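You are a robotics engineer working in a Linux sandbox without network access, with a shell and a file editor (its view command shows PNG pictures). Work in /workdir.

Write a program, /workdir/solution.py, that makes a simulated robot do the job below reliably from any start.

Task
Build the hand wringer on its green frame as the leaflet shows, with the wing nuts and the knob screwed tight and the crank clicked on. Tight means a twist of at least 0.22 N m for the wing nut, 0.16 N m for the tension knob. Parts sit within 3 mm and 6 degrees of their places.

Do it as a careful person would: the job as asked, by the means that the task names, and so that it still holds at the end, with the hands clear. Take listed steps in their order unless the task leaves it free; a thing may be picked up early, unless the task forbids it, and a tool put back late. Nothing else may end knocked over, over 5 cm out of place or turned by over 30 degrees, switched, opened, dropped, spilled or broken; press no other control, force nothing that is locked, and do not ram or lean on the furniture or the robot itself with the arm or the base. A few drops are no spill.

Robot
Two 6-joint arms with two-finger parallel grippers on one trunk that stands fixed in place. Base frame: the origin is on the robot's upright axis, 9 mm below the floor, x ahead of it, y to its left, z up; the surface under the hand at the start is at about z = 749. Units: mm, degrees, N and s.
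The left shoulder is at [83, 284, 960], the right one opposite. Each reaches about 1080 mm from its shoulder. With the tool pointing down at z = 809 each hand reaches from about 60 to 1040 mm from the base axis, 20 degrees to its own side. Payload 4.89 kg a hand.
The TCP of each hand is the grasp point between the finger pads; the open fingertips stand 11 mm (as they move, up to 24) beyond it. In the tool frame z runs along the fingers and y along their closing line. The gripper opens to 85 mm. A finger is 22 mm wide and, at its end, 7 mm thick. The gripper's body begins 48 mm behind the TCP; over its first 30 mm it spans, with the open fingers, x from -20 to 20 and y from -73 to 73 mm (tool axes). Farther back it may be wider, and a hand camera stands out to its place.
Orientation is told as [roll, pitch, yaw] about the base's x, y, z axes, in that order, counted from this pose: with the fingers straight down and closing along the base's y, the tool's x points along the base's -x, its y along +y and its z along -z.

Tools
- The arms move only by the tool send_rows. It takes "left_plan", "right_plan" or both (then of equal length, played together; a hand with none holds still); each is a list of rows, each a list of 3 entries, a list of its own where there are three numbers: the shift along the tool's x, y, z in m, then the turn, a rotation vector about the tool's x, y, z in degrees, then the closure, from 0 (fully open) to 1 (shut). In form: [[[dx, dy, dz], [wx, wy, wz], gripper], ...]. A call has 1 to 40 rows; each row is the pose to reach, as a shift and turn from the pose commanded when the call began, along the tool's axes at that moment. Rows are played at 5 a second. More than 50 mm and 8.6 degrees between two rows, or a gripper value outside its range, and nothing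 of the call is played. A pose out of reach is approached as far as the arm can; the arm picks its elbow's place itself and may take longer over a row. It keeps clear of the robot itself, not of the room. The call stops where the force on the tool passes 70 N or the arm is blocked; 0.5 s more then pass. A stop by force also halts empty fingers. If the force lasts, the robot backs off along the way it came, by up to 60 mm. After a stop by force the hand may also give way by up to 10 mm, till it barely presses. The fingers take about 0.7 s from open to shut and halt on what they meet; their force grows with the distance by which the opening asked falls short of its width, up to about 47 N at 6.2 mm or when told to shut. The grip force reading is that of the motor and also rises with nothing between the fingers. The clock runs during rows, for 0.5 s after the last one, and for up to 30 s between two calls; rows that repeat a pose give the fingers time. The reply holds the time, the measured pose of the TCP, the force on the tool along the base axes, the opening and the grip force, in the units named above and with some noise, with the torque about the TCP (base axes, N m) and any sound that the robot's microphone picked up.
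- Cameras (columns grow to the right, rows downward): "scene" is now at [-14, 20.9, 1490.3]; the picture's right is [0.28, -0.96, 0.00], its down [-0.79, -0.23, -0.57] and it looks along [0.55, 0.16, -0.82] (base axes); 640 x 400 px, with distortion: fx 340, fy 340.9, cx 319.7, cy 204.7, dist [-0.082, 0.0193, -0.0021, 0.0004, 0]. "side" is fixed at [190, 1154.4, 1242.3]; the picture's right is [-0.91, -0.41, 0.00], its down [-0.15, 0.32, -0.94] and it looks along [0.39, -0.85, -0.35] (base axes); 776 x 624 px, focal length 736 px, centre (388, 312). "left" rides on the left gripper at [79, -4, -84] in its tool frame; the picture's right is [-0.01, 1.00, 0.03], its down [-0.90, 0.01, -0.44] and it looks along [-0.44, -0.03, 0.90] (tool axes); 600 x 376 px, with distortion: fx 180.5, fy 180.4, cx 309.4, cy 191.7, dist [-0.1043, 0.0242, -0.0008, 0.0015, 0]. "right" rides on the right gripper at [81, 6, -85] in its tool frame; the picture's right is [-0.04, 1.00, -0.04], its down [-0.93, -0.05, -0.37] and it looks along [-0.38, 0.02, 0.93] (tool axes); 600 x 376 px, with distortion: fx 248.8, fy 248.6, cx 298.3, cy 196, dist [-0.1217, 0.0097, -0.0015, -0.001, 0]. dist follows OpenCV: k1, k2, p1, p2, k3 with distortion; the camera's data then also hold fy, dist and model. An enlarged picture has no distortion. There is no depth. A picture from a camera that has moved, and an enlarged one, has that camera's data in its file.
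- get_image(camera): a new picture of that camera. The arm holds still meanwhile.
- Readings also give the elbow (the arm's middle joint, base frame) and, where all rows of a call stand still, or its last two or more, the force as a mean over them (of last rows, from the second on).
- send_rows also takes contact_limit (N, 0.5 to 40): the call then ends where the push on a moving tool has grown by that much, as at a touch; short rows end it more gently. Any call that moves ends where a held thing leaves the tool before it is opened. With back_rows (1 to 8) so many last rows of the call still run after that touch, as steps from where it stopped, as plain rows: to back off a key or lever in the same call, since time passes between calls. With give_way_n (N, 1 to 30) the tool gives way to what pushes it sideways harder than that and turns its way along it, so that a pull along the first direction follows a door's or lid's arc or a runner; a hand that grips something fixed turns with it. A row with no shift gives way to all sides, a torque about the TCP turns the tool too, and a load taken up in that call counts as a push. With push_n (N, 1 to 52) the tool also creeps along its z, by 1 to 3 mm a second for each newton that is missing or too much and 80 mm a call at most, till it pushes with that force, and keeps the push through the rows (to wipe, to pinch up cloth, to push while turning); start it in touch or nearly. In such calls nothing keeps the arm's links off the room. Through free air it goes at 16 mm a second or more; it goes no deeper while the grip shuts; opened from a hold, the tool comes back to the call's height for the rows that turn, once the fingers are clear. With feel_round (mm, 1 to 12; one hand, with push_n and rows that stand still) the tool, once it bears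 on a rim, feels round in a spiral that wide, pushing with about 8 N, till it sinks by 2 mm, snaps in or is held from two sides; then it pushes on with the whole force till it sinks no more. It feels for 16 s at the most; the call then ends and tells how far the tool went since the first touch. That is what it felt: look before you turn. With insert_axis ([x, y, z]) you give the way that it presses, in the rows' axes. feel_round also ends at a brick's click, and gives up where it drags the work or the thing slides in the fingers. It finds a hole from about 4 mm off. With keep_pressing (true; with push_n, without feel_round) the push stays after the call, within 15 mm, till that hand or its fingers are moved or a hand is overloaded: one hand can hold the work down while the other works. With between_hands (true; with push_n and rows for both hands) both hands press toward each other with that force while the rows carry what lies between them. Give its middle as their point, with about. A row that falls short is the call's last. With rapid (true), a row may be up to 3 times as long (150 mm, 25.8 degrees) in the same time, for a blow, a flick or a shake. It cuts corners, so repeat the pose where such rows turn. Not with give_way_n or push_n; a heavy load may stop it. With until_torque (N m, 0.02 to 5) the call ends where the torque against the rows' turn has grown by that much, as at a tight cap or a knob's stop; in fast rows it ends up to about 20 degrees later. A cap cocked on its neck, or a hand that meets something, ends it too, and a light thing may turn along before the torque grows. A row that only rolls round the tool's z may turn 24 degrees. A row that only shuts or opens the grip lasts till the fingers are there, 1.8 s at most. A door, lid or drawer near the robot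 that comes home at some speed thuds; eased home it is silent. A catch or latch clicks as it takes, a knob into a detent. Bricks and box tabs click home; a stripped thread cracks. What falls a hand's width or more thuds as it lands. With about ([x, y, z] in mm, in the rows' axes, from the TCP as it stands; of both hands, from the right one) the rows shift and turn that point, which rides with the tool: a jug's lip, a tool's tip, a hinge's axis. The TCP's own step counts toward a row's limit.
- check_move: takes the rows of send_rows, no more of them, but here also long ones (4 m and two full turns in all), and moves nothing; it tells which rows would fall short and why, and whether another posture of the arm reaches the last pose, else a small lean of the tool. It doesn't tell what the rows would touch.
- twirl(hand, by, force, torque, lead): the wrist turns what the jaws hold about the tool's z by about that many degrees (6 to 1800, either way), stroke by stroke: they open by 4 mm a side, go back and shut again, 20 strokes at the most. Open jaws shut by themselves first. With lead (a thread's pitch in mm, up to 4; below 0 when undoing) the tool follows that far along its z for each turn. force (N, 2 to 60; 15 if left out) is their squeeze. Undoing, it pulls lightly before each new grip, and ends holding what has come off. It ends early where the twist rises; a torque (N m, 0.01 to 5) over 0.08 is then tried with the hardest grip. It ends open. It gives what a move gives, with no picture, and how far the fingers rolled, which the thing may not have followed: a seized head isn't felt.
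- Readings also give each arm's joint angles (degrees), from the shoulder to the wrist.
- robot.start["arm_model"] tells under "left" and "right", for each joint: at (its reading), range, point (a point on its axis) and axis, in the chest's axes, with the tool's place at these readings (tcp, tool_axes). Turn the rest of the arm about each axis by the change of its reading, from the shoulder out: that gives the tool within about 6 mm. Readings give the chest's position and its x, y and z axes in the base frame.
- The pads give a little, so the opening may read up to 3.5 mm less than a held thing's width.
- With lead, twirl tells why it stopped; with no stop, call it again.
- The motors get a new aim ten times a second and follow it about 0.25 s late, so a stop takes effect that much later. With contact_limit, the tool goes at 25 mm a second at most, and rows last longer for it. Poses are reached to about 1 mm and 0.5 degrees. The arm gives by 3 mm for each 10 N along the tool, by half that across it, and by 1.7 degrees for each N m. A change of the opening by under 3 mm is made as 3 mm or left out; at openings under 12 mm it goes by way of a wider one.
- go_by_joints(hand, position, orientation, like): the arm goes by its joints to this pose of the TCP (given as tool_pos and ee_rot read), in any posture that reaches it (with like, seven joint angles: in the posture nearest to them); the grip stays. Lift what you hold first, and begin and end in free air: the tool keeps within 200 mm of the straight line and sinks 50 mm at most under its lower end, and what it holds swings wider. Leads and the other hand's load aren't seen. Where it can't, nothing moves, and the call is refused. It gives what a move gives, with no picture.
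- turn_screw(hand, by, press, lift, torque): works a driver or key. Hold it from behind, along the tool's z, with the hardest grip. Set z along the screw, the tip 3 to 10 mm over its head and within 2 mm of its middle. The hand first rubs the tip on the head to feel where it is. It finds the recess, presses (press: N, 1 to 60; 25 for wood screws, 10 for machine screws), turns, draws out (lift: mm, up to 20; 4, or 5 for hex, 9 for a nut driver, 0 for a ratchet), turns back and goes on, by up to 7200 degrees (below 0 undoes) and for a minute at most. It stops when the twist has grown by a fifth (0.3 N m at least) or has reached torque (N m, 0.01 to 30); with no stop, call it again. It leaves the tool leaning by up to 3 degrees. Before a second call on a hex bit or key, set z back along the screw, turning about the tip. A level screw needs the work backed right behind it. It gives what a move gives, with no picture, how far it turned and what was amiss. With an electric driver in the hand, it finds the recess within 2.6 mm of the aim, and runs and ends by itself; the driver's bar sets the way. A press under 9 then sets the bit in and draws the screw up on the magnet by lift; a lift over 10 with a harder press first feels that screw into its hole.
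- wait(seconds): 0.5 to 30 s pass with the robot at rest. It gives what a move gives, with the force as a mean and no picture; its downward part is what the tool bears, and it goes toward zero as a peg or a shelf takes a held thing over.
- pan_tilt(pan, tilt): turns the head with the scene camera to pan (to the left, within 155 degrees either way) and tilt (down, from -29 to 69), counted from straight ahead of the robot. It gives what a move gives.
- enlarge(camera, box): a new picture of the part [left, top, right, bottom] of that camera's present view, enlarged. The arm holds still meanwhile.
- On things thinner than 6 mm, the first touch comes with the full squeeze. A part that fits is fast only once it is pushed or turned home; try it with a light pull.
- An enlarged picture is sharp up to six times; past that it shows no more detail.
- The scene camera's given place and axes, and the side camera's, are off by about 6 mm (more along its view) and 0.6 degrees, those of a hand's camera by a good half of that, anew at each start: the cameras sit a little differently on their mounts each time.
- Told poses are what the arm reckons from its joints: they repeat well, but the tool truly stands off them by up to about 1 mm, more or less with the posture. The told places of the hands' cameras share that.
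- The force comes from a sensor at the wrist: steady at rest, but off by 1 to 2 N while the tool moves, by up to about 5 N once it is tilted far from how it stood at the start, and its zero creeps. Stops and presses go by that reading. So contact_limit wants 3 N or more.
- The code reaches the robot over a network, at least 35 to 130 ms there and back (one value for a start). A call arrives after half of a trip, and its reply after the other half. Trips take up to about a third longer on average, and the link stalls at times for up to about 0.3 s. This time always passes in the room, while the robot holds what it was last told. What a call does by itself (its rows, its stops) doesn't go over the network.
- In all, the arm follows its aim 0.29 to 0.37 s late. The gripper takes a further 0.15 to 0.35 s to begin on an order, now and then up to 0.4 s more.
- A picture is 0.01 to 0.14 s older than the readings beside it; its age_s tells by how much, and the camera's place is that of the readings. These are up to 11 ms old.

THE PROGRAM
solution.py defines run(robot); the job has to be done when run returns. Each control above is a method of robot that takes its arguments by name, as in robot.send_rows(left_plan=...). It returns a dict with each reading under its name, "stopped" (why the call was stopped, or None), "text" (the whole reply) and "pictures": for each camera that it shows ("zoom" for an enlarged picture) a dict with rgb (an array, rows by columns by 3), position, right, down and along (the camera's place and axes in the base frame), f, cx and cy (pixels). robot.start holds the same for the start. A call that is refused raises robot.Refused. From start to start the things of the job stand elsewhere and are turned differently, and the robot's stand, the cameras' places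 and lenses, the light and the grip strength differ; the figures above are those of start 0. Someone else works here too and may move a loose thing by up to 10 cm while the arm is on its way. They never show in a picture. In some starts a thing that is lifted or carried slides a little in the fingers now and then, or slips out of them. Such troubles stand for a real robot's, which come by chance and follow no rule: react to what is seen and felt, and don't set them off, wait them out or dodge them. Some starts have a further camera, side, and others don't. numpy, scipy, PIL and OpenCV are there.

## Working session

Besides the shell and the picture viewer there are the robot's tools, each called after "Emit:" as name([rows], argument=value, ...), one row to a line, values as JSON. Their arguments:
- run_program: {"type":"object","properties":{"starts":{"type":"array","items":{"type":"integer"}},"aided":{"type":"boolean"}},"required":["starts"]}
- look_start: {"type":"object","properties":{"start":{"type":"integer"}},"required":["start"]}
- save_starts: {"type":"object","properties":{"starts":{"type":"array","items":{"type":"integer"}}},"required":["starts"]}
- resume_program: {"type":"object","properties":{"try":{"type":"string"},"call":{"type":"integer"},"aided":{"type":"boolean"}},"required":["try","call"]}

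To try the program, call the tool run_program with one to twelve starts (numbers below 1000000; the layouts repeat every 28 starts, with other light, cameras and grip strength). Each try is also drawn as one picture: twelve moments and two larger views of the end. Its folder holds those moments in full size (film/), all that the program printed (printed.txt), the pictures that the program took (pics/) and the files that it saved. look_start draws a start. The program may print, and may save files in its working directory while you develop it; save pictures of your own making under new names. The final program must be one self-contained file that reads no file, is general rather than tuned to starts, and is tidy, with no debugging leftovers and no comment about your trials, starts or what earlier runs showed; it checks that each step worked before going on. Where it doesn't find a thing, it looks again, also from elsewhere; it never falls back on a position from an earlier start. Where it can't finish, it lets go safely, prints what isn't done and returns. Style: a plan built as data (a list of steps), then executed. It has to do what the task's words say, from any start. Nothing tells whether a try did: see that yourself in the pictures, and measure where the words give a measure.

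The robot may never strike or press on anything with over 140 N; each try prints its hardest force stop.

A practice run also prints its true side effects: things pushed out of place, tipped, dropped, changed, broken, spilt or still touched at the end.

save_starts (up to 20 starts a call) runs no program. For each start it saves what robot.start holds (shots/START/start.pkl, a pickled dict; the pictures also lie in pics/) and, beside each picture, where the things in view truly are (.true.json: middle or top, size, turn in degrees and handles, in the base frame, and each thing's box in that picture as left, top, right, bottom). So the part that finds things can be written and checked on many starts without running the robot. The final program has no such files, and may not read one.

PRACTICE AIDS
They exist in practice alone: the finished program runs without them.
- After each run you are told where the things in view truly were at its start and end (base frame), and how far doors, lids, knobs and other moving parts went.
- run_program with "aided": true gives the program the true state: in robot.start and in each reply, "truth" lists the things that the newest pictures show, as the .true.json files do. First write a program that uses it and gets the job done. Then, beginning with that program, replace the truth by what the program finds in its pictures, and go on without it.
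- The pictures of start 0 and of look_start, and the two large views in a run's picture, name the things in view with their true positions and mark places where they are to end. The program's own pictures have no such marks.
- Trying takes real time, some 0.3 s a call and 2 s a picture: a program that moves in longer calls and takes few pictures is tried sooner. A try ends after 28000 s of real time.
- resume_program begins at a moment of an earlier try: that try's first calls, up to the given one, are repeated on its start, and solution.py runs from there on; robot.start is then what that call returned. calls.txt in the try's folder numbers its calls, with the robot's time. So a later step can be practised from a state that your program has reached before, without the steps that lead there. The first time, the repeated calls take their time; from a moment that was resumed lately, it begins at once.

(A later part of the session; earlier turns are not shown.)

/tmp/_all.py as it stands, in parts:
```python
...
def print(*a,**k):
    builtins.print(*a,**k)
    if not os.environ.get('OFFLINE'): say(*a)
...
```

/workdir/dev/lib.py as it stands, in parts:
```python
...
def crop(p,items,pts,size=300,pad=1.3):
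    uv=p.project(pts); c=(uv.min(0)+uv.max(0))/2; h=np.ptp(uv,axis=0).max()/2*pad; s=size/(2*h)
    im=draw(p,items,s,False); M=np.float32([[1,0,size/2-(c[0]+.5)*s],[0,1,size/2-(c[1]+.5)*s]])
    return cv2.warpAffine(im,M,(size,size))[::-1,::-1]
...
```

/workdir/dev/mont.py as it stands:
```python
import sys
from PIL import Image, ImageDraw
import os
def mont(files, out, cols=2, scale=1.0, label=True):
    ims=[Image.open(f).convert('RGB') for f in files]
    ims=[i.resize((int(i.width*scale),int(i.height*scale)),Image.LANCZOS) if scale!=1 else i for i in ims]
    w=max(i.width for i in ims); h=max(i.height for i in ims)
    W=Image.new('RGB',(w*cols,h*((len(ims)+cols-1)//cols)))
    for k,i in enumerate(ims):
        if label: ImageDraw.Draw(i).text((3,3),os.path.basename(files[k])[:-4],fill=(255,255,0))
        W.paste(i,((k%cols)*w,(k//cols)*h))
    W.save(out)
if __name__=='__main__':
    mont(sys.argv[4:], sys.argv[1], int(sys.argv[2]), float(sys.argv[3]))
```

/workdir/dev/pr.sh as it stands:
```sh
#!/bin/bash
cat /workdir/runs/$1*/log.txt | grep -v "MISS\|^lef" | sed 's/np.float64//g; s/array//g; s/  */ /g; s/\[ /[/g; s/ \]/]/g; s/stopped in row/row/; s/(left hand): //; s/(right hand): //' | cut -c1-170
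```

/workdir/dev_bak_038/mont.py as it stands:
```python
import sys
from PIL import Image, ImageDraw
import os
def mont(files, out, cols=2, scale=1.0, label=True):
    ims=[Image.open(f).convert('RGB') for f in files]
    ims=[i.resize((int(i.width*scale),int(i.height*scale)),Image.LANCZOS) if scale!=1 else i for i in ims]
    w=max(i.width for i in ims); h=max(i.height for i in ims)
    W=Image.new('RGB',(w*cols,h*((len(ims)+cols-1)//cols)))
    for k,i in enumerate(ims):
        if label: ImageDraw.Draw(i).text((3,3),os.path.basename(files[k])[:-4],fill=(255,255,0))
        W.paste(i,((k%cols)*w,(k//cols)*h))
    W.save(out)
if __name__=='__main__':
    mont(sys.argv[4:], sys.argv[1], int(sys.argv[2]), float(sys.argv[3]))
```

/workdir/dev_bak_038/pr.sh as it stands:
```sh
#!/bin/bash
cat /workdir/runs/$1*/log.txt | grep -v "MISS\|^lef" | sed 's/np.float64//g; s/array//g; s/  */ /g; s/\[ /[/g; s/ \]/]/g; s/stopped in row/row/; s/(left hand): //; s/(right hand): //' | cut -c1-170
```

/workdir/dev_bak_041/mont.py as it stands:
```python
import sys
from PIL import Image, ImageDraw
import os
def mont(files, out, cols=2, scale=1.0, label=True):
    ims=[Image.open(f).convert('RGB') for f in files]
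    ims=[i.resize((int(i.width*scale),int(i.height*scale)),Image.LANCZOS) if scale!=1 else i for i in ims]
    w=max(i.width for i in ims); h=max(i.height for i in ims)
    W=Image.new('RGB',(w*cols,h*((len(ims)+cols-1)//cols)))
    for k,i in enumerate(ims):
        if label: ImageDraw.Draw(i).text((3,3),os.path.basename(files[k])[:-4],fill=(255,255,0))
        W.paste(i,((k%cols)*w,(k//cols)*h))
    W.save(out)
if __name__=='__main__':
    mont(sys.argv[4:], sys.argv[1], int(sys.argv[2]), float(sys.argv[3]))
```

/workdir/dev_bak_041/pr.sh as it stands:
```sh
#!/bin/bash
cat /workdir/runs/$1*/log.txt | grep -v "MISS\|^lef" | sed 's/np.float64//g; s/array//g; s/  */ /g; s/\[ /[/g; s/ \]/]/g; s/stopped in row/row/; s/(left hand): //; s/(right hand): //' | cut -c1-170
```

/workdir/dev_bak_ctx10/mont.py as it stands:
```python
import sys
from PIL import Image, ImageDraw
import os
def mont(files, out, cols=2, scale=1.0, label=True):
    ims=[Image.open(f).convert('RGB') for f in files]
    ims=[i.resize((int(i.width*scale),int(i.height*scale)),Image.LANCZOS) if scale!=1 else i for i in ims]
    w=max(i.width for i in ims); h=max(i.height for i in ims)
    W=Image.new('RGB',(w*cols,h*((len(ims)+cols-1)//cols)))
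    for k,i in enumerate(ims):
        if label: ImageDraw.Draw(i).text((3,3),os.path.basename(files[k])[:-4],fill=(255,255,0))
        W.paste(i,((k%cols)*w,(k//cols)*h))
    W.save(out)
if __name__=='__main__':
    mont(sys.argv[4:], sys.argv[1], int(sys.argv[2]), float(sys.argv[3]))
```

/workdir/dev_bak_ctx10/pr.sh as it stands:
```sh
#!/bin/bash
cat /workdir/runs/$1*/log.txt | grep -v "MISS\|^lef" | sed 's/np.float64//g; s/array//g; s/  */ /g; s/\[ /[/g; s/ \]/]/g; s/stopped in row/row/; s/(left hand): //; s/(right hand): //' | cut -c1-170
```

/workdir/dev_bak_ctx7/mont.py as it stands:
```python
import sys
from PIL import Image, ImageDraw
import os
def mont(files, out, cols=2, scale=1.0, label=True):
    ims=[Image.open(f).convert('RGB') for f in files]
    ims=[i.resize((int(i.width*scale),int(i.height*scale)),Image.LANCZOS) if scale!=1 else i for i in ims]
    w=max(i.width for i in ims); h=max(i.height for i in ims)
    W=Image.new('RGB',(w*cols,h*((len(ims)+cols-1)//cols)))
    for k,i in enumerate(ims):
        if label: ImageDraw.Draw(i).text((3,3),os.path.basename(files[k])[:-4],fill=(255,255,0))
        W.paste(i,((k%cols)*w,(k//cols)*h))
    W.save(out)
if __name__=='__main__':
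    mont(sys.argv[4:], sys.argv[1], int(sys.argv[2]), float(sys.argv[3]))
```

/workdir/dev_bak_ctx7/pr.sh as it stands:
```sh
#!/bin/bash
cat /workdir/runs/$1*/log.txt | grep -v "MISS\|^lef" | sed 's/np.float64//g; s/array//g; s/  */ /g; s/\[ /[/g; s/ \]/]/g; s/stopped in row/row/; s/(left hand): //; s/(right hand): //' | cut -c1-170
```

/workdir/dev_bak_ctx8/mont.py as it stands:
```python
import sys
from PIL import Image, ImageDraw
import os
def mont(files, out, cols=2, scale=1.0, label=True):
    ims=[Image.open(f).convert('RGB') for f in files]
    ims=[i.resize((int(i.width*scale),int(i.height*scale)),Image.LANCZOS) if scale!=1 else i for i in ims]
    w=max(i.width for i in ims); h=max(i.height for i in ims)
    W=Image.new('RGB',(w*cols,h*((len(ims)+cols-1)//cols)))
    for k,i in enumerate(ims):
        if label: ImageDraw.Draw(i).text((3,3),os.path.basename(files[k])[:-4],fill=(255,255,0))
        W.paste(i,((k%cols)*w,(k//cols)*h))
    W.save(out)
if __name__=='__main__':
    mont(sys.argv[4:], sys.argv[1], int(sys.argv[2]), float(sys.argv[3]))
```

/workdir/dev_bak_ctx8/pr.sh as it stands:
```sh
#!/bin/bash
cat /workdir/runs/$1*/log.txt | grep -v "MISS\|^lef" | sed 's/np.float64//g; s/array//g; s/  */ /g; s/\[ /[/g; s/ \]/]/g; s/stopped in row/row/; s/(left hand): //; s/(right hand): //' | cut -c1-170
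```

```bash
cd /workdir/dev && ./pr.sh 048_start301 | awk '/^DONE pressure/{p=1} /^DONE gear/{p=0} p' | grep -v "best pose\|sightings" | cut -c1-200 | awk 'NR<16 || NR>74'
```

```text
DONE pressure bar 206 447.5 489 58
 locate gear guard left 0.85 [0.28 1.44 -1.05 0.02 -0.06 0.15]
 grip False 64.0 64 [0.29 0.21 -0.15 -0.16 0.09 -0.07] [-0.2 0.8 0.6]
 locate gear guard left 0.86 [-0.12 -0. 0.35 -0.04 -0.05 0.05]
== gear guard left 0.0 release at 0.0
 in hand [0.83, 0.83, 0.71, 0.83, 0.83, 0.83] 0.91 [0.11 0.26 0.06 0.05 0.19 0.2 -0.1] TRUE[0.3 -0.2 2.3]
 in hand [0.86, 0.86, 0.74, 0.86, 0.86, 0.86] 0.97 [0.07 0.02 -0.07 0.02 -0.05 0.07 -0.05] TRUE[0.2 -0.2 2.3]
 guide 0.89 [-0.17 -0.12 -0.09 -0.01 0.01 -0.02]
 feed True [0.28 -1.01 6.88 -0.28 -0. 0.04] [0.28 -1.01 0.] [-0.2 0.2 0.3] None
 in hand [0.18, 0.38, 0.17, 0.15, 0.14, 0.38] 0.47 [0.18 -0.22 1.74 -0.03 38.41 -0.02 -0.02] TRUE[1.9 24.7 -14.1]
 hidden 34 456
 feed True [0.7 -0.77 6.65 0.22 -0.2 0.04] [0.31 0.64 0.] [-0.1 0.3 0.3] None
 in hand [0.35, 0.4, 0.2, 0.38, 0.31, 0.35] 0.38 [0.01 0. -2.24 -0.12 34.12 0.17 -0.11] TRUE[1.8 22.6 -15.4]
 hidden 33 456
 feed True [0.09 0.38 6.57 -0.18 0.1 -0.16] [0.09 -0.72 0.] [-0.4 -1.2 0.7] None
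 feed True [-0.2 0.12 6.34 0.62 -0.1 0.14] [1. 2.2 0.] [2.6 1.8 0.7] None
 in hand [0.4, 0.19, 0.19, 0.18, 0.19, 0.4] 0.4 [0.13 0. 2.46 -0.02 1.8 0.03 0.03] TRUE[0.1 1.1 -1.8]
 hidden 22 456
 feed True [-0.56 -2.37 7.06 0.02 0.3 -0.16] [-1.76 -0.29 0.] [-0.3 2.1 0.6] None
 in hand [0.16, 0.23, 0.31, 0.32, 0.33, 0.36] 0.3 [-0.25 0.15 -0.93 -0.15 36.49 0.16 0.11] TRUE[2.7 24.6 -15.]
 hidden 22 456
Fitting the gear guard: the gear guard does not go in as it is held.
 in hand [0.51, 0.78, 0.78, 0.78, 0.78, 0.78] 0.93 [0.25 -0.01 7.13 -0.04 -1.81 -0.09 0.16] TRUE[0.2 0.7 2.2]
 in hand [0.78, 0.78, 0.72, 0.78, 0.78, 0.78] 0.87 [-0.16 -0.06 0.2 -0.05 0.07 -0.13 0.11] TRUE[0.7 0.3 2.6]
 set down [0.44 0.02 0.2 0. -0.18 -0.05] [-0.8 0.3 2.7]
 let go 77.2 [-0.2 0.4 -0.6] None
 inspect gear guard 0.82 0.84 [595.58 405.55 800.78] [0. -0. 1.] TRUE[0.4 0.4 1.2]
 locate gear guard left 0.86 [0.04 0.43 -0.76 0.01 -0.03 -1.02]
 grip False 64.0 64 [-0.08 -0.29 0.5 0.16 -0.31 0.08] [0. 0.2 0.3]
 locate gear guard left 0.9 [0.42 0.44 0.37 -0.05 -0.03 0.11]
== gear guard left 0.0 release at 0.0
 in hand [0.83, 0.83, 0.73, 0.83, 0.83, 0.83] 0.93 [0.06 0.26 0.13 0.02 0.1 0.24 -0.06] TRUE[0.2 -0.5 2.7]
 in hand [0.85, 0.85, 0.85, 0.74, 0.85, 0.85] 0.94 [0.04 0.01 -0.03 0.01 -0.03 0.06 -0.03] TRUE[0.2 -0.4 2.3]
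 guide 0.91 [-0.36 -0.22 -0.17 -0.01 0.01 -0.]
 feed False [0.36 -0.32 -0.6 -0.22 -0. -0.3] [0.36 -0.32 -0.] [-0.1 0.4 2.] None
 let go 77.2 [0.1 1. 0.] None
 seated 1.0 1.11 [-0.38 -0.9 -0.22 0.05 -0.03 -0.02] TRUE[1.1 -0.7 0.9]
```

View /workdir/runs/048_start301/film.png

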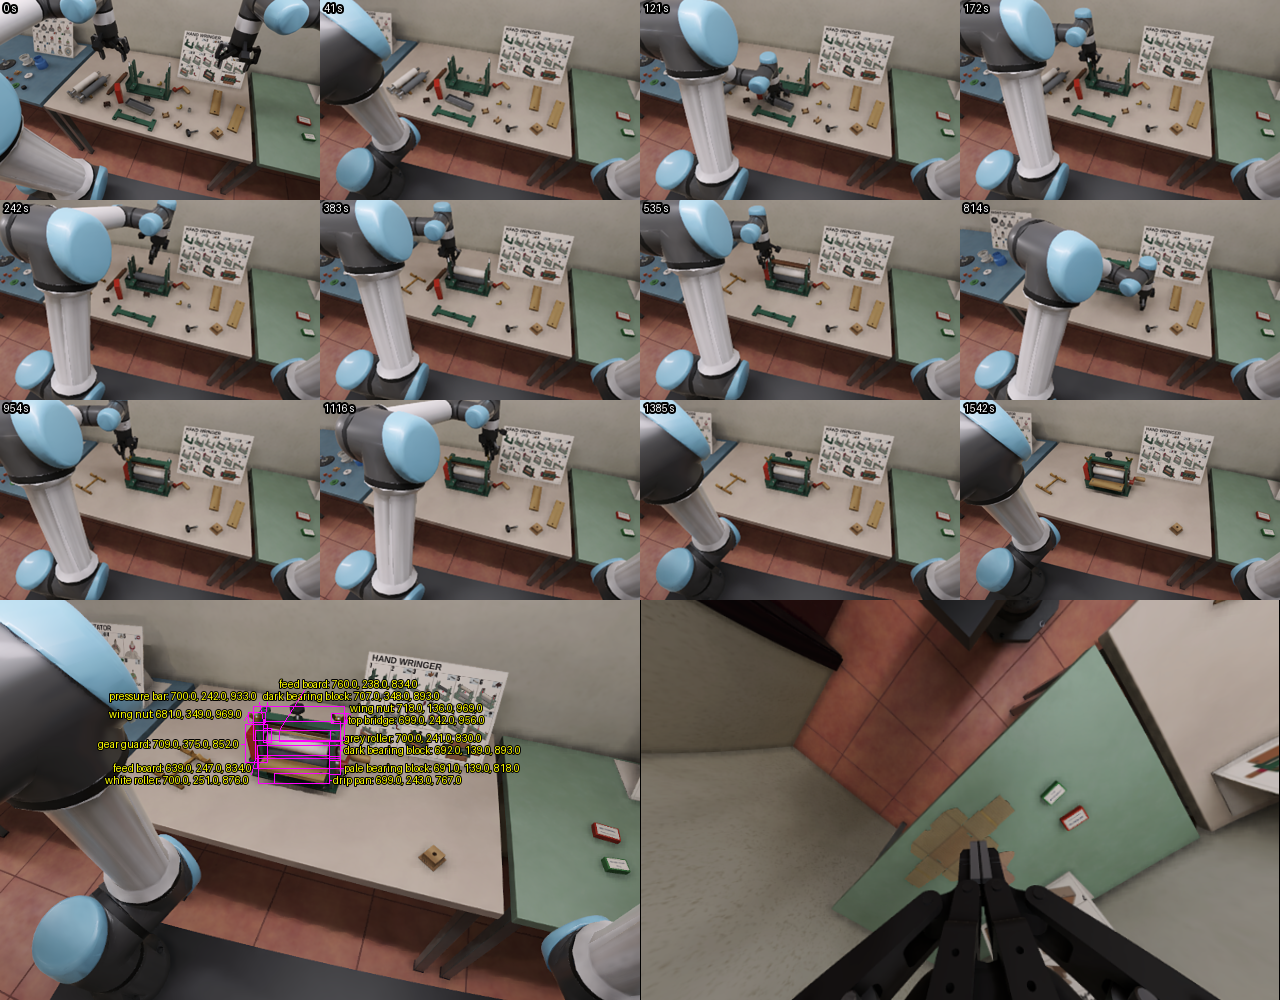

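```bash
cd /workdir/dev && python3 strip.py && cp ../solution.py ../final_v2.py && cp -r /workdir/dev /workdir/dev_bak_048 && grep -nE "say\(|dbg|# dev|open\(|pickle|truth" ../solution.py | head; head -30 ../solution.py; awk 'length>130' ../solution.py | wc -l
```

```text
unknown set()
unused set() set()
2386 lines; over 140: []
1857:    def is_open(self, spot, thing):
1883:        goals, plans = np.array([spot for spot in spots if self.is_open(spot, thing)] or spots), []
"""Builds the hand wringer on its green frame.

The parts are modelled as solids. The hands' cameras are calibrated on the frame, the parts are found on the table by
their colours and outlines, and each pose is measured by fitting the model to the pictures' edges. PLAN, at the end of
the file, lists the leaflet's steps. A step takes its part (turning it over first if need be), measures it in the
fingers, leads it into its guides by touch and checks that it sits; after any trouble it looks again and retries.
"""
import copy
import functools
import heapq
import itertools
import math
from dataclasses import dataclass, replace

import cv2
import numpy as np
from scipy.optimize import least_squares
from scipy.spatial import ConvexHull, KDTree
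from scipy.spatial.transform import Rotation


# ---------------------------------------------------------------- poses (4 x 4 matrices, mm and degrees)

def shift(x=0.0, y=0.0, z=0.0):
    T = np.eye(4)
    T[:3, 3] = x, y, z
    return T


def turn(x=0.0, y=0.0, z=0.0):
0
```

Emit:
run_program(starts=[284,285,286,287,288,289,290,291])

```text
start 284: the program ran to its end; ended at 1360 s after 598 calls; force stops 0; side effects: none; picture: runs/049_start284/film.png
truly, at the start (base frame, mm): drip pan middle [448.0, 164.0, 758.0], turned -106.0 degrees; pale bearing block middle [355.0, 509.0, 758.0], turned -123.0 degrees; dark bearing block middle [376.0, -91.0, 764.0], turned 20.0 degrees; coil spring middle [340.0, 2.0, 761.0], turned 130.0 degrees; feed board middle [517.0, -215.0, 753.0], turned 165.0 degrees; pale bearing block middle [683.0, 93.0, 758.0], turned 149.0 degrees; dark bearing block middle [744.0, 283.0, 764.0], turned 68.0 degrees; coil spring middle [648.0, -42.0, 761.0], turned -151.0 degrees; feed board middle [479.0, -347.0, 753.0], turned 164.0 degrees; grey roller middle [608.0, 635.0, 777.0], turned -94.0 degrees; white roller middle [613.0, 554.0, 777.0], turned -94.0 degrees; pressure bar middle [591.0, 431.0, 753.0], turned 15.0 degrees; top bridge middle [342.0, 156.0, 757.0], turned -91.0 degrees; gear guard middle [433.0, 316.0, 801.0], turned -23.0 degrees; wing nut middle [487.0, -2.0, 756.0], turned -151.0 degrees; wing nut middle [493.0, 59.0, 756.0], turned -31.0 degrees
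truly, at the end (base frame, mm): drip pan middle [581.0, 169.0, 766.0], turned 89.0 degrees; pale bearing block middle [583.0, 275.0, 816.0], turned -91.0 degrees; dark bearing block middle [579.0, 65.0, 891.0], turned 89.0 degrees; coil spring middle [583.0, 276.0, 911.0], turned 179.0 degrees; feed board middle [642.0, 168.0, 833.0], turned 89.0 degrees; pale bearing block middle [579.0, 65.0, 816.0], turned -91.0 degrees; dark bearing block middle [584.0, 275.0, 891.0], turned 89.0 degrees; coil spring middle [580.0, 66.0, 911.0], turned 177.0 degrees; feed board middle [521.0, 171.0, 833.0], turned -91.0 degrees; grey roller middle [582.0, 168.0, 828.0], turned -1.0 degrees; white roller middle [582.0, 178.0, 874.0], turned -1.0 degrees; pressure bar middle [581.0, 170.0, 931.0], turned -91.0 degrees; top bridge middle [581.0, 169.0, 955.0], turned -91.0 degrees; gear guard middle [584.0, 303.0, 851.0], turned -92.0 degrees; wing nut middle [605.0, 64.0, 968.0], turned 83.0 degrees; wing nut middle [557.0, 275.0, 968.0], turned 115.0 degrees
Fitting the wing nut: the wing nut is not where it was.
The wringer is built.

start 285: the program ran to its end; ended at 1491 s after 648 calls; force stops 0; side effects: none; picture: runs/049_start285/film.png
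truly, at the start (base frame, mm): drip pan middle [466.0, 215.0, 757.0], turned 92.0 degrees; pale bearing block middle [315.0, -352.0, 757.0], turned -33.0 degrees; dark bearing block middle [381.0, -20.0, 763.0], turned -30.0 degrees; coil spring middle [384.0, -139.0, 760.0], turned 46.0 degrees; feed board middle [565.0, -168.0, 752.0], turned 6.0 degrees; pale bearing block middle [669.0, 55.0, 757.0], turned -14.0 degrees; dark bearing block middle [556.0, 347.0, 763.0], turned -16.0 degrees; coil spring middle [449.0, 70.0, 760.0], turned -21.0 degrees; feed board middle [719.0, 362.0, 752.0], turned 146.0 degrees; grey roller middle [456.0, 583.0, 777.0], turned -91.0 degrees; white roller middle [472.0, 504.0, 777.0], turned -91.0 degrees; pressure bar middle [497.0, -313.0, 752.0], turned 172.0 degrees; top bridge middle [356.0, 155.0, 756.0], turned -94.0 degrees; gear guard middle [361.0, 357.0, 800.0], turned 159.0 degrees; wing nut middle [413.0, -107.0, 755.0], turned -170.0 degrees; wing nut middle [309.0, -79.0, 755.0], turned 6.0 degrees
truly, at the end (base frame, mm): drip pan middle [573.0, 137.0, 765.0], turned -95.0 degrees; pale bearing block middle [581.0, 242.0, 815.0], turned 86.0 degrees; dark bearing block middle [565.0, 32.0, 891.0], turned -95.0 degrees; coil spring middle [566.0, 32.0, 910.0], turned 11.0 degrees; feed board middle [634.0, 131.0, 832.0], turned 86.0 degrees; pale bearing block middle [565.0, 32.0, 815.0], turned 86.0 degrees; dark bearing block middle [582.0, 242.0, 891.0], turned 86.0 degrees; coil spring middle [581.0, 241.0, 910.0], turned -10.0 degrees; feed board middle [512.0, 141.0, 832.0], turned 86.0 degrees; grey roller middle [574.0, 135.0, 827.0], turned -4.0 degrees; white roller middle [574.0, 145.0, 873.0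], turned -4.0 degrees; pressure bar middle [574.0, 136.0, 930.0], turned -95.0 degrees; top bridge middle [572.0, 137.0, 954.0], turned -94.0 degrees; gear guard middle [583.0, 269.0, 850.0], turned -94.0 degrees; wing nut middle [555.0, 243.0, 967.0], turned -69.0 degrees; wing nut middle [591.0, 30.0, 967.0], turned 84.0 degrees
Fitting the white roller: the white roller slipped from the fingers.
Fitting the wing nut: the fingers did not close on the wing nut.
The wringer is built.

start 286: the program ran to its end; ended at 1409 s after 633 calls; force stops 0; side effects: none; picture: runs/049_start286/film.png
truly, at the start (base frame, mm): drip pan middle [477.0, 152.0, 756.0], turned 106.0 degrees; pale bearing block middle [366.0, 74.0, 756.0], turned 138.0 degrees; dark bearing block middle [633.0, 22.0, 762.0], turned 115.0 degrees; coil spring middle [315.0, 549.0, 759.0], turned 44.0 degrees; feed board middle [483.0, -82.0, 751.0], turned 4.0 degrees; pale bearing block middle [450.0, 340.0, 756.0], turned 7.0 degrees; dark bearing block middle [413.0, 29.0, 762.0], turned 153.0 degrees; coil spring middle [663.0, -27.0, 759.0], turned 43.0 degrees; feed board middle [531.0, 448.0, 751.0], turned -17.0 degrees; grey roller middle [518.0, 581.0, 775.0], turned 111.0 degrees; white roller middle [480.0, 652.0, 775.0], turned 111.0 degrees; pressure bar middle [621.0, -225.0, 751.0], turned 59.0 degrees; top bridge middle [329.0, 250.0, 755.0], turned -93.0 degrees; gear guard middle [346.0, 417.0, 799.0], turned -141.0 degrees; wing nut middle [444.0, -233.0, 754.0], turned -19.0 degrees; wing nut middle [325.0, -31.0, 754.0], turned 39.0 degrees
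truly, at the end (base frame, mm): drip pan middle [553.0, 225.0, 764.0], turned 95.0 degrees; pale bearing block middle [542.0, 330.0, 814.0], turned 96.0 degrees; dark bearing block middle [562.0, 121.0, 889.0], turned 95.0 degrees; coil spring middle [541.0, 330.0, 909.0], turned -1.0 degrees; feed board middle [613.0, 231.0, 831.0], turned -84.0 degrees; pale bearing block middle [562.0, 121.0, 814.0], turned 96.0 degrees; dark bearing block middle [542.0, 330.0, 889.0], turned -85.0 degrees; coil spring middle [562.0, 121.0, 909.0], turned 18.0 degrees; feed board middle [492.0, 219.0, 831.0], turned -84.0 degrees; grey roller middle [553.0, 224.0, 826.0], turned 6.0 degrees; white roller middle [552.0, 234.0, 872.0], turned 5.0 degrees; pressure bar middle [552.0, 225.0, 929.0], turned 95.0 degrees; top bridge middle [552.0, 225.0, 953.0], turned 96.0 degrees; gear guard middle [539.0, 358.0, 849.0], turned -85.0 degrees; wing nut middle [588.0, 123.0, 966.0], turned 91.0 degrees; wing nut middle [516.0, 327.0, 966.0], turned 106.0 degrees
Fitting the gear guard: the gear guard slipped from the fingers.
Fitting the wing nut: the wing nut has to be taken in another way.
Fitting the feed board: the feed board slipped from the fingers.
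The wringer is built.

start 287: the program ran to its end; ended at 1512 s after 717 calls; force stops 0; side effects: none; picture: runs/049_start287/film.png
truly, at the start (base frame, mm): drip pan middle [608.0, 129.0, 755.0], turned -94.0 degrees; pale bearing block middle [791.0, -33.0, 756.0], turned 98.0 degrees; dark bearing block middle [519.0, 475.0, 761.0], turned -43.0 degrees; coil spring middle [653.0, 243.0, 758.0], turned -65.0 degrees; feed board middle [738.0, 345.0, 750.0], turned -167.0 degrees; pale bearing block middle [506.0, -105.0, 756.0], turned -171.0 degrees; dark bearing block middle [741.0, -40.0, 761.0], turned -162.0 degrees; coil spring middle [617.0, 3.0, 758.0], turned 33.0 degrees; feed board middle [530.0, 196.0, 750.0], turned -87.0 degrees; grey roller middle [742.0, 471.0, 775.0], turned 68.0 degrees; white roller middle [762.0, 549.0, 775.0], turned 68.0 degrees; pressure bar middle [707.0, -206.0, 750.0], turned 168.0 degrees; top bridge middle [689.0, -333.0, 754.0], turned -12.0 degrees; gear guard middle [527.0, 379.0, 798.0], turned 111.0 degrees; wing nut middle [669.0, 131.0, 753.0], turned 47.0 degrees; wing nut middle [463.0, -333.0, 753.0], turned -149.0 degrees
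truly, at the end (base frame, mm): drip pan middle [735.0, 119.0, 763.0], turned 86.0 degrees; pale bearing block middle [726.0, 15.0, 814.0], turned 86.0 degrees; dark bearing block middle [742.0, 225.0, 889.0], turned -94.0 degrees; coil spring middle [725.0, 15.0, 909.0], turned -54.0 degrees; feed board middle [674.0, 124.0, 830.0], turned 86.0 degrees; pale bearing block middle [742.0, 225.0, 814.0], turned -94.0 degrees; dark bearing block middle [727.0, 15.0, 889.0], turned 86.0 degrees; coil spring middle [743.0, 224.0, 909.0], turned 15.0 degrees; feed board middle [795.0, 114.0, 830.0], turned 86.0 degrees; grey roller middle [734.0, 118.0, 826.0], turned -4.0 degrees; white roller middle [736.0, 127.0, 872.0], turned -4.0 degrees; pressure bar middle [734.0, 120.0, 929.0], turned 85.0 degrees; top bridge middle [735.0, 120.0, 952.0], turned 86.0 degrees; gear guard middle [745.0, 252.0, 848.0], turned -94.0 degrees; wing nut middle [752.0, 13.0, 965.0], turned -66.0 degrees; wing nut middle [716.0, 226.0, 965.0], turned -8.0 degrees
Fitting the pressure bar: the pressure bar does not go in as it is held.
Fitting the feed board: the fingers did not close on the feed board.
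The wringer is built.

start 288: the program ran to its end; ended at 1528 s after 677 calls; force stops 0; side effects: none; picture: runs/049_start288/film.png
truly, at the start (base frame, mm): drip pan middle [543.0, 204.0, 759.0], turned -88.0 degrees; pale bearing block middle [422.0, -402.0, 760.0], turned -94.0 degrees; dark bearing block middle [460.0, -355.0, 765.0], turned 37.0 degrees; coil spring middle [509.0, 7.0, 762.0], turned -98.0 degrees; feed board middle [578.0, -276.0, 754.0], turned 20.0 degrees; pale bearing block middle [428.0, 392.0, 760.0], turned 79.0 degrees; dark bearing block middle [473.0, -4.0, 765.0], turned -165.0 degrees; coil spring middle [735.0, 11.0, 762.0], turned -13.0 degrees; feed board middle [633.0, 333.0, 754.0], turned 167.0 degrees; grey roller middle [636.0, 424.0, 779.0], turned 83.0 degrees; white roller middle [637.0, 505.0, 779.0], turned 83.0 degrees; pressure bar middle [647.0, -384.0, 754.0], turned 21.0 degrees; top bridge middle [433.0, 146.0, 758.0], turned -91.0 degrees; gear guard middle [739.0, 588.0, 802.0], turned 24.0 degrees; wing nut middle [413.0, -126.0, 757.0], turned -133.0 degrees; wing nut middle [447.0, 346.0, 757.0], turned 19.0 degrees
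truly, at the end (base frame, mm): drip pan middle [629.0, 98.0, 767.0], turned 86.0 degrees; pale bearing block middle [622.0, -6.0, 818.0], turned -94.0 degrees; dark bearing block middle [637.0, 204.0, 893.0], turned 86.0 degrees; coil spring middle [637.0, 204.0, 913.0], turned -101.0 degrees; feed board middle [690.0, 94.0, 834.0], turned 86.0 degrees; pale bearing block middle [636.0, 204.0, 818.0], turned 86.0 degrees; dark bearing block middle [623.0, -6.0, 893.0], turned 86.0 degrees; coil spring middle [623.0, -6.0, 913.0], turned 13.0 degrees; feed board middle [569.0, 102.0, 834.0], turned 86.0 degrees; grey roller middle [630.0, 97.0, 830.0], turned -4.0 degrees; white roller middle [631.0, 107.0, 875.0], turned -4.0 degrees; pressure bar middle [629.0, 98.0, 933.0], turned 86.0 degrees; top bridge middle [629.0, 98.0, 956.0], turned -94.0 degrees; gear guard middle [638.0, 231.0, 852.0], turned -94.0 degrees; wing nut middle [649.0, -8.0, 969.0], turned 83.0 degrees; wing nut middle [610.0, 205.0, 969.0], turned 91.0 degrees
Fitting the white roller: the white roller slipped from the fingers.
Fitting the white roller: the white roller slipped from the fingers.
Fitting the wing nut: the wing nut does not show in its place.
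The wringer is built.

start 289: the program ran to its end; ended at 1273 s after 587 calls; force stops 0; side effects: none; picture: runs/049_start289/film.png
truly, at the start (base frame, mm): drip pan middle [709.0, 173.0, 756.0], turned -90.0 degrees; pale bearing block middle [564.0, 257.0, 756.0], turned -64.0 degrees; dark bearing block middle [679.0, -38.0, 762.0], turned 102.0 degrees; coil spring middle [604.0, -135.0, 759.0], turned -72.0 degrees; feed board middle [851.0, -229.0, 751.0], turned -174.0 degrees; pale bearing block middle [612.0, -42.0, 756.0], turned -64.0 degrees; dark bearing block middle [650.0, -218.0, 762.0], turned -162.0 degrees; coil spring middle [729.0, -115.0, 759.0], turned 165.0 degrees; feed board middle [855.0, 369.0, 751.0], turned -12.0 degrees; grey roller middle [729.0, 498.0, 776.0], turned 102.0 degrees; white roller middle [703.0, 574.0, 776.0], turned 102.0 degrees; pressure bar middle [897.0, -362.0, 751.0], turned 138.0 degrees; top bridge middle [580.0, 106.0, 755.0], turned -87.0 degrees; gear guard middle [582.0, 363.0, 799.0], turned -89.0 degrees; wing nut middle [732.0, -13.0, 754.0], turned -30.0 degrees; wing nut middle [682.0, -382.0, 754.0], turned 162.0 degrees
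truly, at the end (base frame, mm): drip pan middle [809.0, 124.0, 764.0], turned 94.0 degrees; pale bearing block middle [815.0, 20.0, 814.0], turned -86.0 degrees; dark bearing block middle [802.0, 229.0, 890.0], turned 94.0 degrees; coil spring middle [816.0, 19.0, 910.0], turned -38.0 degrees; feed board middle [870.0, 128.0, 831.0], turned -86.0 degrees; pale bearing block middle [802.0, 229.0, 814.0], turned -86.0 degrees; dark bearing block middle [816.0, 20.0, 890.0], turned -86.0 degrees; coil spring middle [802.0, 229.0, 910.0], turned -177.0 degrees; feed board middle [748.0, 119.0, 831.0], turned -86.0 degrees; grey roller middle [810.0, 122.0, 827.0], turned 4.0 degrees; white roller middle [808.0, 132.0, 872.0], turned 4.0 degrees; pressure bar middle [810.0, 125.0, 930.0], turned -86.0 degrees; top bridge middle [809.0, 124.0, 953.0], turned -86.0 degrees; gear guard middle [801.0, 257.0, 849.0], turned -86.0 degrees; wing nut middle [776.0, 227.0, 966.0], turned 100.0 degrees; wing nut middle [842.0, 21.0, 966.0], turned 130.0 degrees
The wringer is built.

start 290: the program ran to its end; ended at 1329 s after 596 calls; force stops 0; side effects: none; picture: runs/049_start290/film.png
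truly, at the start (base frame, mm): drip pan middle [593.0, 278.0, 752.0], turned -86.0 degrees; pale bearing block middle [460.0, -10.0, 752.0], turned 86.0 degrees; dark bearing block middle [618.0, 487.0, 758.0], turned -45.0 degrees; coil spring middle [546.0, 146.0, 755.0], turned -111.0 degrees; feed board middle [675.0, -89.0, 747.0], turned 8.0 degrees; pale bearing block middle [765.0, -181.0, 752.0], turned -119.0 degrees; dark bearing block middle [506.0, 590.0, 758.0], turned 155.0 degrees; coil spring middle [495.0, 73.0, 755.0], turned -86.0 degrees; feed board middle [657.0, -282.0, 747.0], turned -174.0 degrees; grey roller middle [764.0, 624.0, 772.0], turned 102.0 degrees; white roller middle [738.0, 701.0, 772.0], turned 102.0 degrees; pressure bar middle [767.0, 447.0, 747.0], turned -20.0 degrees; top bridge middle [483.0, 230.0, 751.0], turned -92.0 degrees; gear guard middle [496.0, 382.0, 795.0], turned -81.0 degrees; wing nut middle [653.0, 51.0, 750.0], turned 163.0 degrees; wing nut middle [467.0, -248.0, 750.0], turned -148.0 degrees
truly, at the end (base frame, mm): drip pan middle [708.0, 256.0, 760.0], turned 86.0 degrees; pale bearing block middle [715.0, 362.0, 810.0], turned 86.0 degrees; dark bearing block middle [715.0, 362.0, 886.0], turned -94.0 degrees; coil spring middle [714.0, 362.0, 906.0], turned -99.0 degrees; feed board middle [769.0, 252.0, 827.0], turned 86.0 degrees; pale bearing block middle [700.0, 152.0, 810.0], turned -94.0 degrees; dark bearing block middle [700.0, 152.0, 886.0], turned 86.0 degrees; coil spring middle [700.0, 151.0, 906.0], turned -60.0 degrees; feed board middle [647.0, 260.0, 827.0], turned -94.0 degrees; grey roller middle [708.0, 255.0, 822.0], turned -4.0 degrees; white roller middle [708.0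, 264.0, 868.0], turned -4.0 degrees; pressure bar middle [708.0, 256.0, 926.0], turned 86.0 degrees; top bridge middle [707.0, 256.0, 949.0], turned 86.0 degrees; gear guard middle [717.0, 389.0, 845.0], turned -94.0 degrees; wing nut middle [726.0, 150.0, 962.0], turned -102.0 degrees; wing nut middle [689.0, 363.0, 962.0], turned -69.0 degrees
Fitting the pressure bar: the pressure bar slipped from the fingers.
The wringer is built.

start 291: the program ran to its end; ended at 1597 s after 710 calls; force stops 0; side effects: none; picture: runs/049_start291/film.png
truly, at the start (base frame, mm): drip pan middle [479.0, 221.0, 756.0], turned 97.0 degrees; pale bearing block middle [479.0, -209.0, 756.0], turned -58.0 degrees; dark bearing block middle [495.0, 353.0, 762.0], turned 132.0 degrees; coil spring middle [685.0, 180.0, 759.0], turned -8.0 degrees; feed board middle [595.0, -114.0, 751.0], turned 7.0 degrees; pale bearing block middle [391.0, 77.0, 756.0], turned -42.0 degrees; dark bearing block middle [478.0, 34.0, 762.0], turned 115.0 degrees; coil spring middle [471.0, -306.0, 759.0], turned 14.0 degrees; feed board middle [619.0, -193.0, 751.0], turned 5.0 degrees; grey roller middle [558.0, 596.0, 776.0], turned 79.0 degrees; white roller middle [562.0, 678.0, 776.0], turned 78.0 degrees; pressure bar middle [623.0, 443.0, 751.0], turned -171.0 degrees; top bridge middle [364.0, 245.0, 755.0], turned -86.0 degrees; gear guard middle [448.0, 460.0, 799.0], turned -159.0 degrees; wing nut middle [357.0, 424.0, 754.0], turned -106.0 degrees; wing nut middle [545.0, 188.0, 753.0], turned 115.0 degrees
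truly, at the end (base frame, mm): drip pan middle [600.0, 227.0, 764.0], turned 92.0 degrees; pale bearing block middle [602.0, 123.0, 814.0], turned -88.0 degrees; dark bearing block middle [603.0, 123.0, 890.0], turned 92.0 degrees; coil spring middle [602.0, 123.0, 910.0], turned 129.0 degrees; feed board middle [659.0, 229.0, 831.0], turned -88.0 degrees; pale bearing block middle [594.0, 333.0, 814.0], turned -88.0 degrees; dark bearing block middle [595.0, 333.0, 890.0], turned 92.0 degrees; coil spring middle [595.0, 333.0, 910.0], turned 75.0 degrees; feed board middle [537.0, 226.0, 831.0], turned 92.0 degrees; grey roller middle [599.0, 226.0, 827.0], turned 2.0 degrees; white roller middle [598.0, 235.0, 872.0], turned 2.0 degrees; pressure bar middle [599.0, 227.0, 930.0], turned 92.0 degrees; top bridge middle [597.0, 227.0, 953.0], turned -88.0 degrees; gear guard middle [594.0, 360.0, 849.0], turned -88.0 degrees; wing nut middle [568.0, 331.0, 966.0], turned -62.0 degrees; wing nut middle [628.0, 123.0, 966.0], turned 87.0 degrees
Fitting the drip pan: the fingers did not close on the drip pan.
Fitting the pressure bar: the pressure bar slipped from the fingers.
Fitting the wing nut: the wing nut slipped from the fingers.
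Fitting the wing nut: stopped in row 1 (left hand): the held thing left the tool; the commanded pose is now the measured one.
The wringer is built.
```

```bash
cd /workdir; ls runs/049_start291 runs/049_start291/film; cat runs/049_start291/printed.txt; cd dev; python3 - <<'E'
from PIL import Image
ims=[Image.open(f'/workdir/runs/049_start{s}/film.png').crop((960,400,1280,600)).resize((640,400),Image.LANCZOS) for s in range(284,292)]
import glob
fs=[sorted(glob.glob(f'/workdir/runs/049_start{s}/film/*')) for s in range(284,292)]
print(fs[0])
E
```

```text
runs/049_start291:
calls.txt
film
film.png
pics
printed.txt
solution.py

runs/049_start291/film:
00_0s.png
01_47s.png
02_86s.png
03_191s.png
04_269s.png
05_381s.png
06_532s.png
07_733s.png
08_962s.png
09_1192s.png
10_1392s.png
11_1597s.png
Fitting the drip pan: the fingers did not close on the drip pan.
Fitting the pressure bar: the pressure bar slipped from the fingers.
Fitting the wing nut: the wing nut slipped from the fingers.
Fitting the wing nut: stopped in row 1 (left hand): the held thing left the tool; the commanded pose is now the measured one.
The wringer is built.
['/workdir/runs/049_start284/film/00_0s.png', '/workdir/runs/049_start284/film/01_37s.png', '/workdir/runs/049_start284/film/02_79s.png', '/workdir/runs/049_start284/film/03_161s.png', '/workdir/runs/049_start284/film/04_238s.png', '/workdir/runs/049_start284/film/05_339s.png', '/workdir/runs/049_start284/film/06_426s.png', '/workdir/runs/049_start284/film/07_595s.png', '/workdir/runs/049_start284/film/08_826s.png', '/workdir/runs/049_start284/film/09_1022s.png', '/workdir/runs/049_start284/film/10_1206s.png', '/workdir/runs/049_start284/film/11_1360s.png']
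```

```bash
cd /workdir/dev && cat > ends.py <<'E'
# montage of the ends: python3 ends.py NNN -> /tmp/ends.png (last film frame cropped + last hand picture)
import sys,glob
from PIL import Image,ImageDraw
runs=sorted(glob.glob(f'/workdir/runs/{sys.argv[1]}_start*'))
out=Image.new('RGB',(1600,330*((len(runs)+2)//3)))
for k,r in enumerate(runs):
    im=Image.open(sorted(glob.glob(r+'/film/*'))[-1]).convert('RGB')
    import numpy as np
    a=np.array(im).astype(int); m=(a[...,1]-a[...,0]>18)&(a[...,1]-a[...,2]>8)&(a[...,1]<95)
    import cv2
    d=cv2.boxFilter(m.astype('f4'),-1,(80,60)); red=((a[...,0]-a[...,1]>60)&(a[...,1]<50)).astype('f4'); d*= cv2.boxFilter(red,-1,(130,80))>0.003
    d[:,:120]=0; d[:,520:]=0
    y,x=np.unravel_index(d.argmax(),d.shape)
    c=im.crop((x-105,y-75,x+105,y+55)).resize((533,330),Image.LANCZOS); ImageDraw.Draw(c).text((4,4),r.split('start')[-1],fill='yellow')
    out.paste(c,(533*(k%3),330*(k//3)))
out.save('/tmp/ends.png')
E
python3 ends.py 049
```

```text
(no output)
```

View /tmp/ends.png

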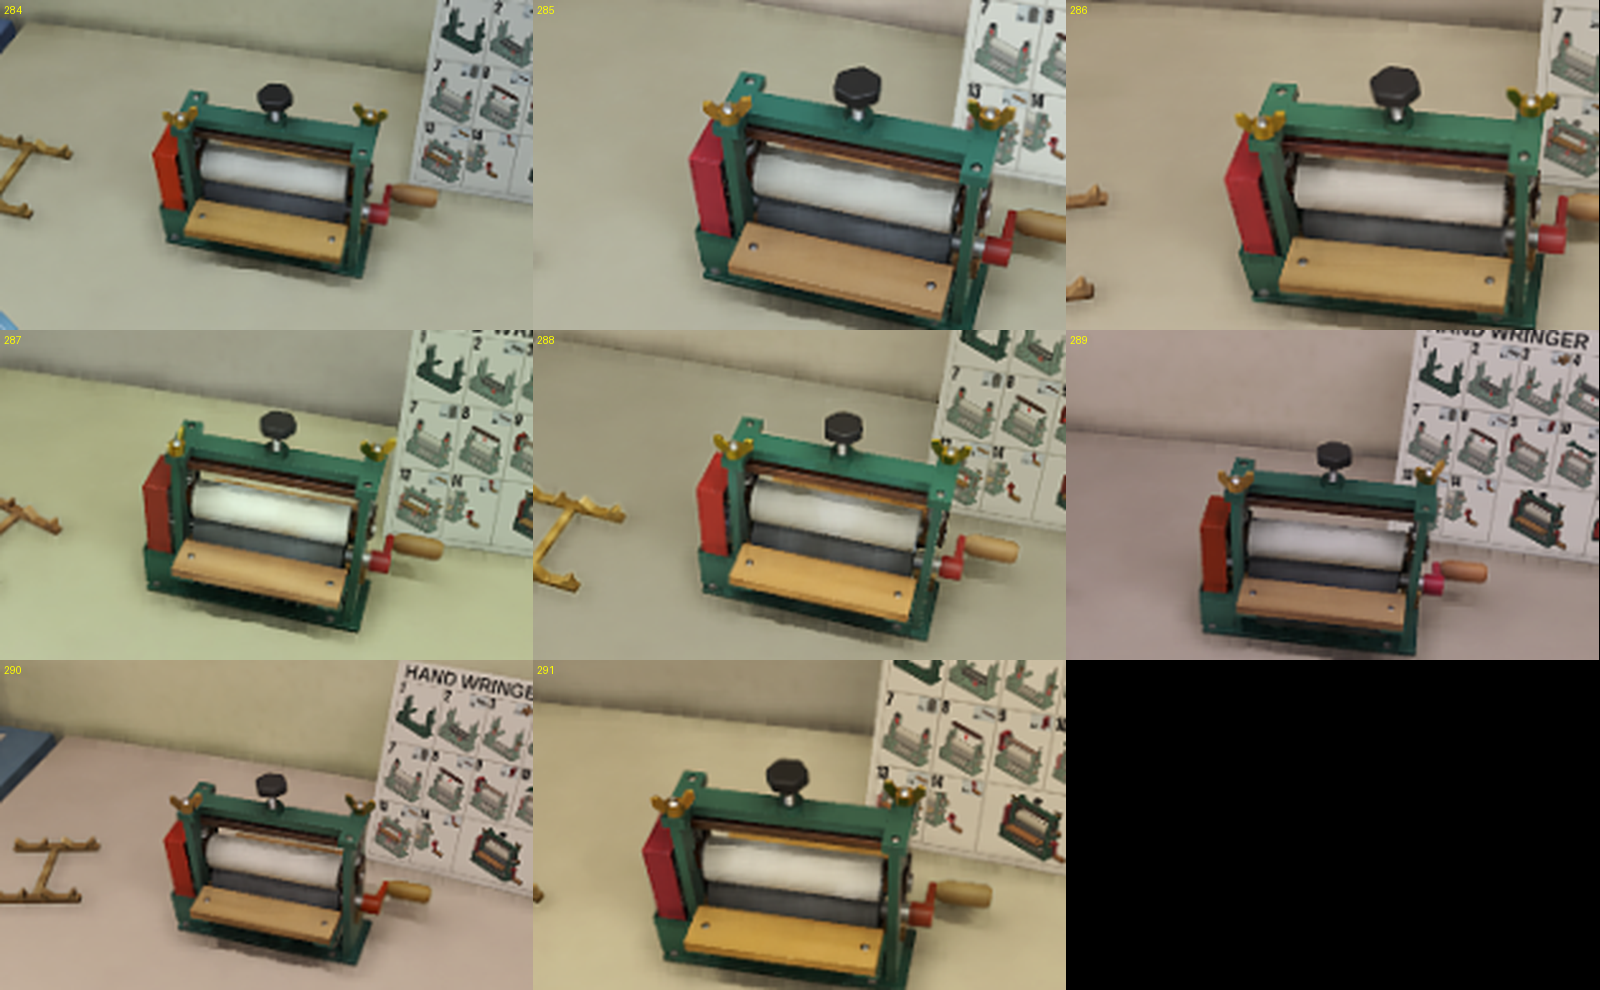

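```bash
cd /workdir/dev && ls pics 2>/dev/null; ls pics/005* | grep -i leaf; grep -n "CRANK" p2_parts.py; grep -n "^CRANK" -A14 p2_parts.py; for r in 038 039 047 048; do for d in ../runs/${r}_start*; do ./pr.sh $(basename $d) | grep "== crank"; done; done
```

```text
256:CRANK = Kind(
274:LOOSE = (GUARD, BRIDGE, CRANK, BOARD, BAR, GREY, WHITE, PAN, KNOB, STAND, DARK, NUT, PALE, SPRING)
256:CRANK = Kind(
257-    "crank", "red red wood",
258-    Shape([lathe([(12.8, -23.5), (12.8, 0)], axis=1), box((0, 65.5), (-21.8, -12.2), pm(4.8)),
259-           lathe([(8.8, -21.8), (13, -32), (13, -76), (9, -82)], (58, 0, 0), axis=1)],
260-          [(box(pm(5.85), (0,), pm(5.85))[[0, 1, 3, 2]], Y)], step=1.5),
261-    tumbled=[turn(y=180)],
262-    holds=[g for side in (-Z, Z) for g in pinches([(58, -45, 0), (58, -62, 0)], X, 26, (10, 7, 5), SLIGHT, side)],
263-    others=[g for side in (-Z, Z) for g in pinches([(28, -17, 0)], Y, 9.8, (9, 4), SLIGHT, side)
264-            + pinches([(0, -12, 0)], Y, 23.5, (8, 4), SLIGHT, side)])
265-SQUARE = Shape([np.vstack([box(pm(5.5), (-17.3, 0), pm(5.5)), box(pm(4), (-18.8,), pm(4))]),      # the grey roller's end
266-                lathe([(9.9, 0), (9.9, 3.5)], axis=1)], step=0.7)
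267-STAND = Kind(
268-    "wooden stand", "wood", Shape([box(pm(26), pm(26), (0, 3.3)), box(pm(20), pm(20), (3.3, 24))]),
269-    twins=spins(90), faces=[UPRIGHT, turn(x=180)])
270-CRADLE = Kind("cradle", "wood", Shape([box(pm(20), pm(49), (0, 5))] + mirrored([box(pm(72), (48, 62), (0, 8))], 1)))
== crank right 0.0 [0.21 -123.32 82.18 0.11 3.28 -0.03]
== crank right 0.0 [0.12 -122.42 82.29 0.08 5.65 0.05]
== crank left 0.0 [0.3 -122.03 82.78 0.08 3.49 -0.01]
== crank right 0.0 [0.98 -122.44 82.26 0.1 6.23 0.02]
== crank right 0.0 [0.23 -122.1 82.8 0.1 8.34 0.01]
== crank right 0.0 [0.13 -122.72 82.31 0.1 9.4 0.01]
== crank right 0.5 [0.56 -122.95 82.49 0.11 2.64 0.02]
== crank right 0.0 [-0.38 -120.87 83.16 0.09 5.17 -0.01]
== crank right 0.0 [0.75 -122.39 83.05 0.1 7.34 0.05]
== crank right 2.0 [-0.11 -122.67 83.28 0.11 7.02 -0.04]
== crank right 0.0 [0.15 -122.13 82.28 0.08 6.18 -0.01]
== crank right 0.0 [0.35 -122.18 82.83 0.08 7.25 0.03]
== crank right 0.0 [-0.33 -122.53 82.79 0.11 5.57 0.02]
== crank right 0.0 [0.51 -122.25 82.58 0.09 3.21 0.02]
== crank left 0.0 [-0.17 -122.14 82.75 0.08 4.04 0.02]
== crank right 0.5 [0.54 -122.16 82.5 0.11 4.89 0.03]
== crank right 3.0 [-0.53 -122.54 82.87 0.09 7.33 0.05]
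== crank right 0.0 [0.18 -122.91 82.55 0.08 4.43 0.05]
== crank right 0.0 [0.54 -122.84 83.35 0.12 4.09 0.]
== crank left 2.0 [0.4 -122.52 83.19 0.1 8.87 0.05]
== crank right 0.0 [0.92 -121.66 82.76 0.1 5.66 -0.]
== crank right 0.0 [1.18 -122.27 83.12 0.1 8.59 0.02]
== crank right 0.0 [0.15 -121.45 82.03 0.11 8.86 0.]
== crank right 0.0 [-0.57 -122.35 82.7 0.16 6.51 0.08]
== crank right 0.0 [0.25 -122.1 82.8 0.1 7.17 0.02]
== crank left 0.0 [0.5 -122.17 82.26 0.1 3.36 -0.01]
== crank right 0.0 [0.46 -122.94 83.24 0.09 7.4 0.07]
== crank left 0.0 [0.95 -122.35 81.95 0.09 6.41 0.01]
== crank right 0.0 [-0.07 -121.9 82.94 0.11 8.15 -0.02]
== crank right 0.0 [0.74 -121.87 82.57 0.1 8.65 0.01]ls: cannot access 'pics/005*': No such file or directory
```

```bash
cd /workdir && ls pics/005* | grep -i leaf; ls pics; python3 - <<'E'
import pickle
d=pickle.load(open('/workdir/runs/005_start0/shots.pkl','rb'))
print(type(d), [k for k in d if 'leaf' in k] if isinstance(d,dict) else len(d))
E
```

```text
leaf_-110_-70.png
leaf_-110_0.png
leaf_-110_70.png
leaf_0_-70.png
leaf_0_0.png
leaf_0_70.png
leaf_110_-70.png
leaf_110_0.png
leaf_110_70.png
005_start0
006_start0
007_start3
all_scene0.png
all_scene1.png
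m.png
m2.png
<class 'list'> 42
```

```bash
cd /workdir/dev && python3 mont.py /tmp/leaf.png 3 1 ../pics/005_start0/leaf_{110,0,-110}_-70.png ../pics/005_start0/leaf_{110,0,-110}_0.png
```

```text
(no output)
```

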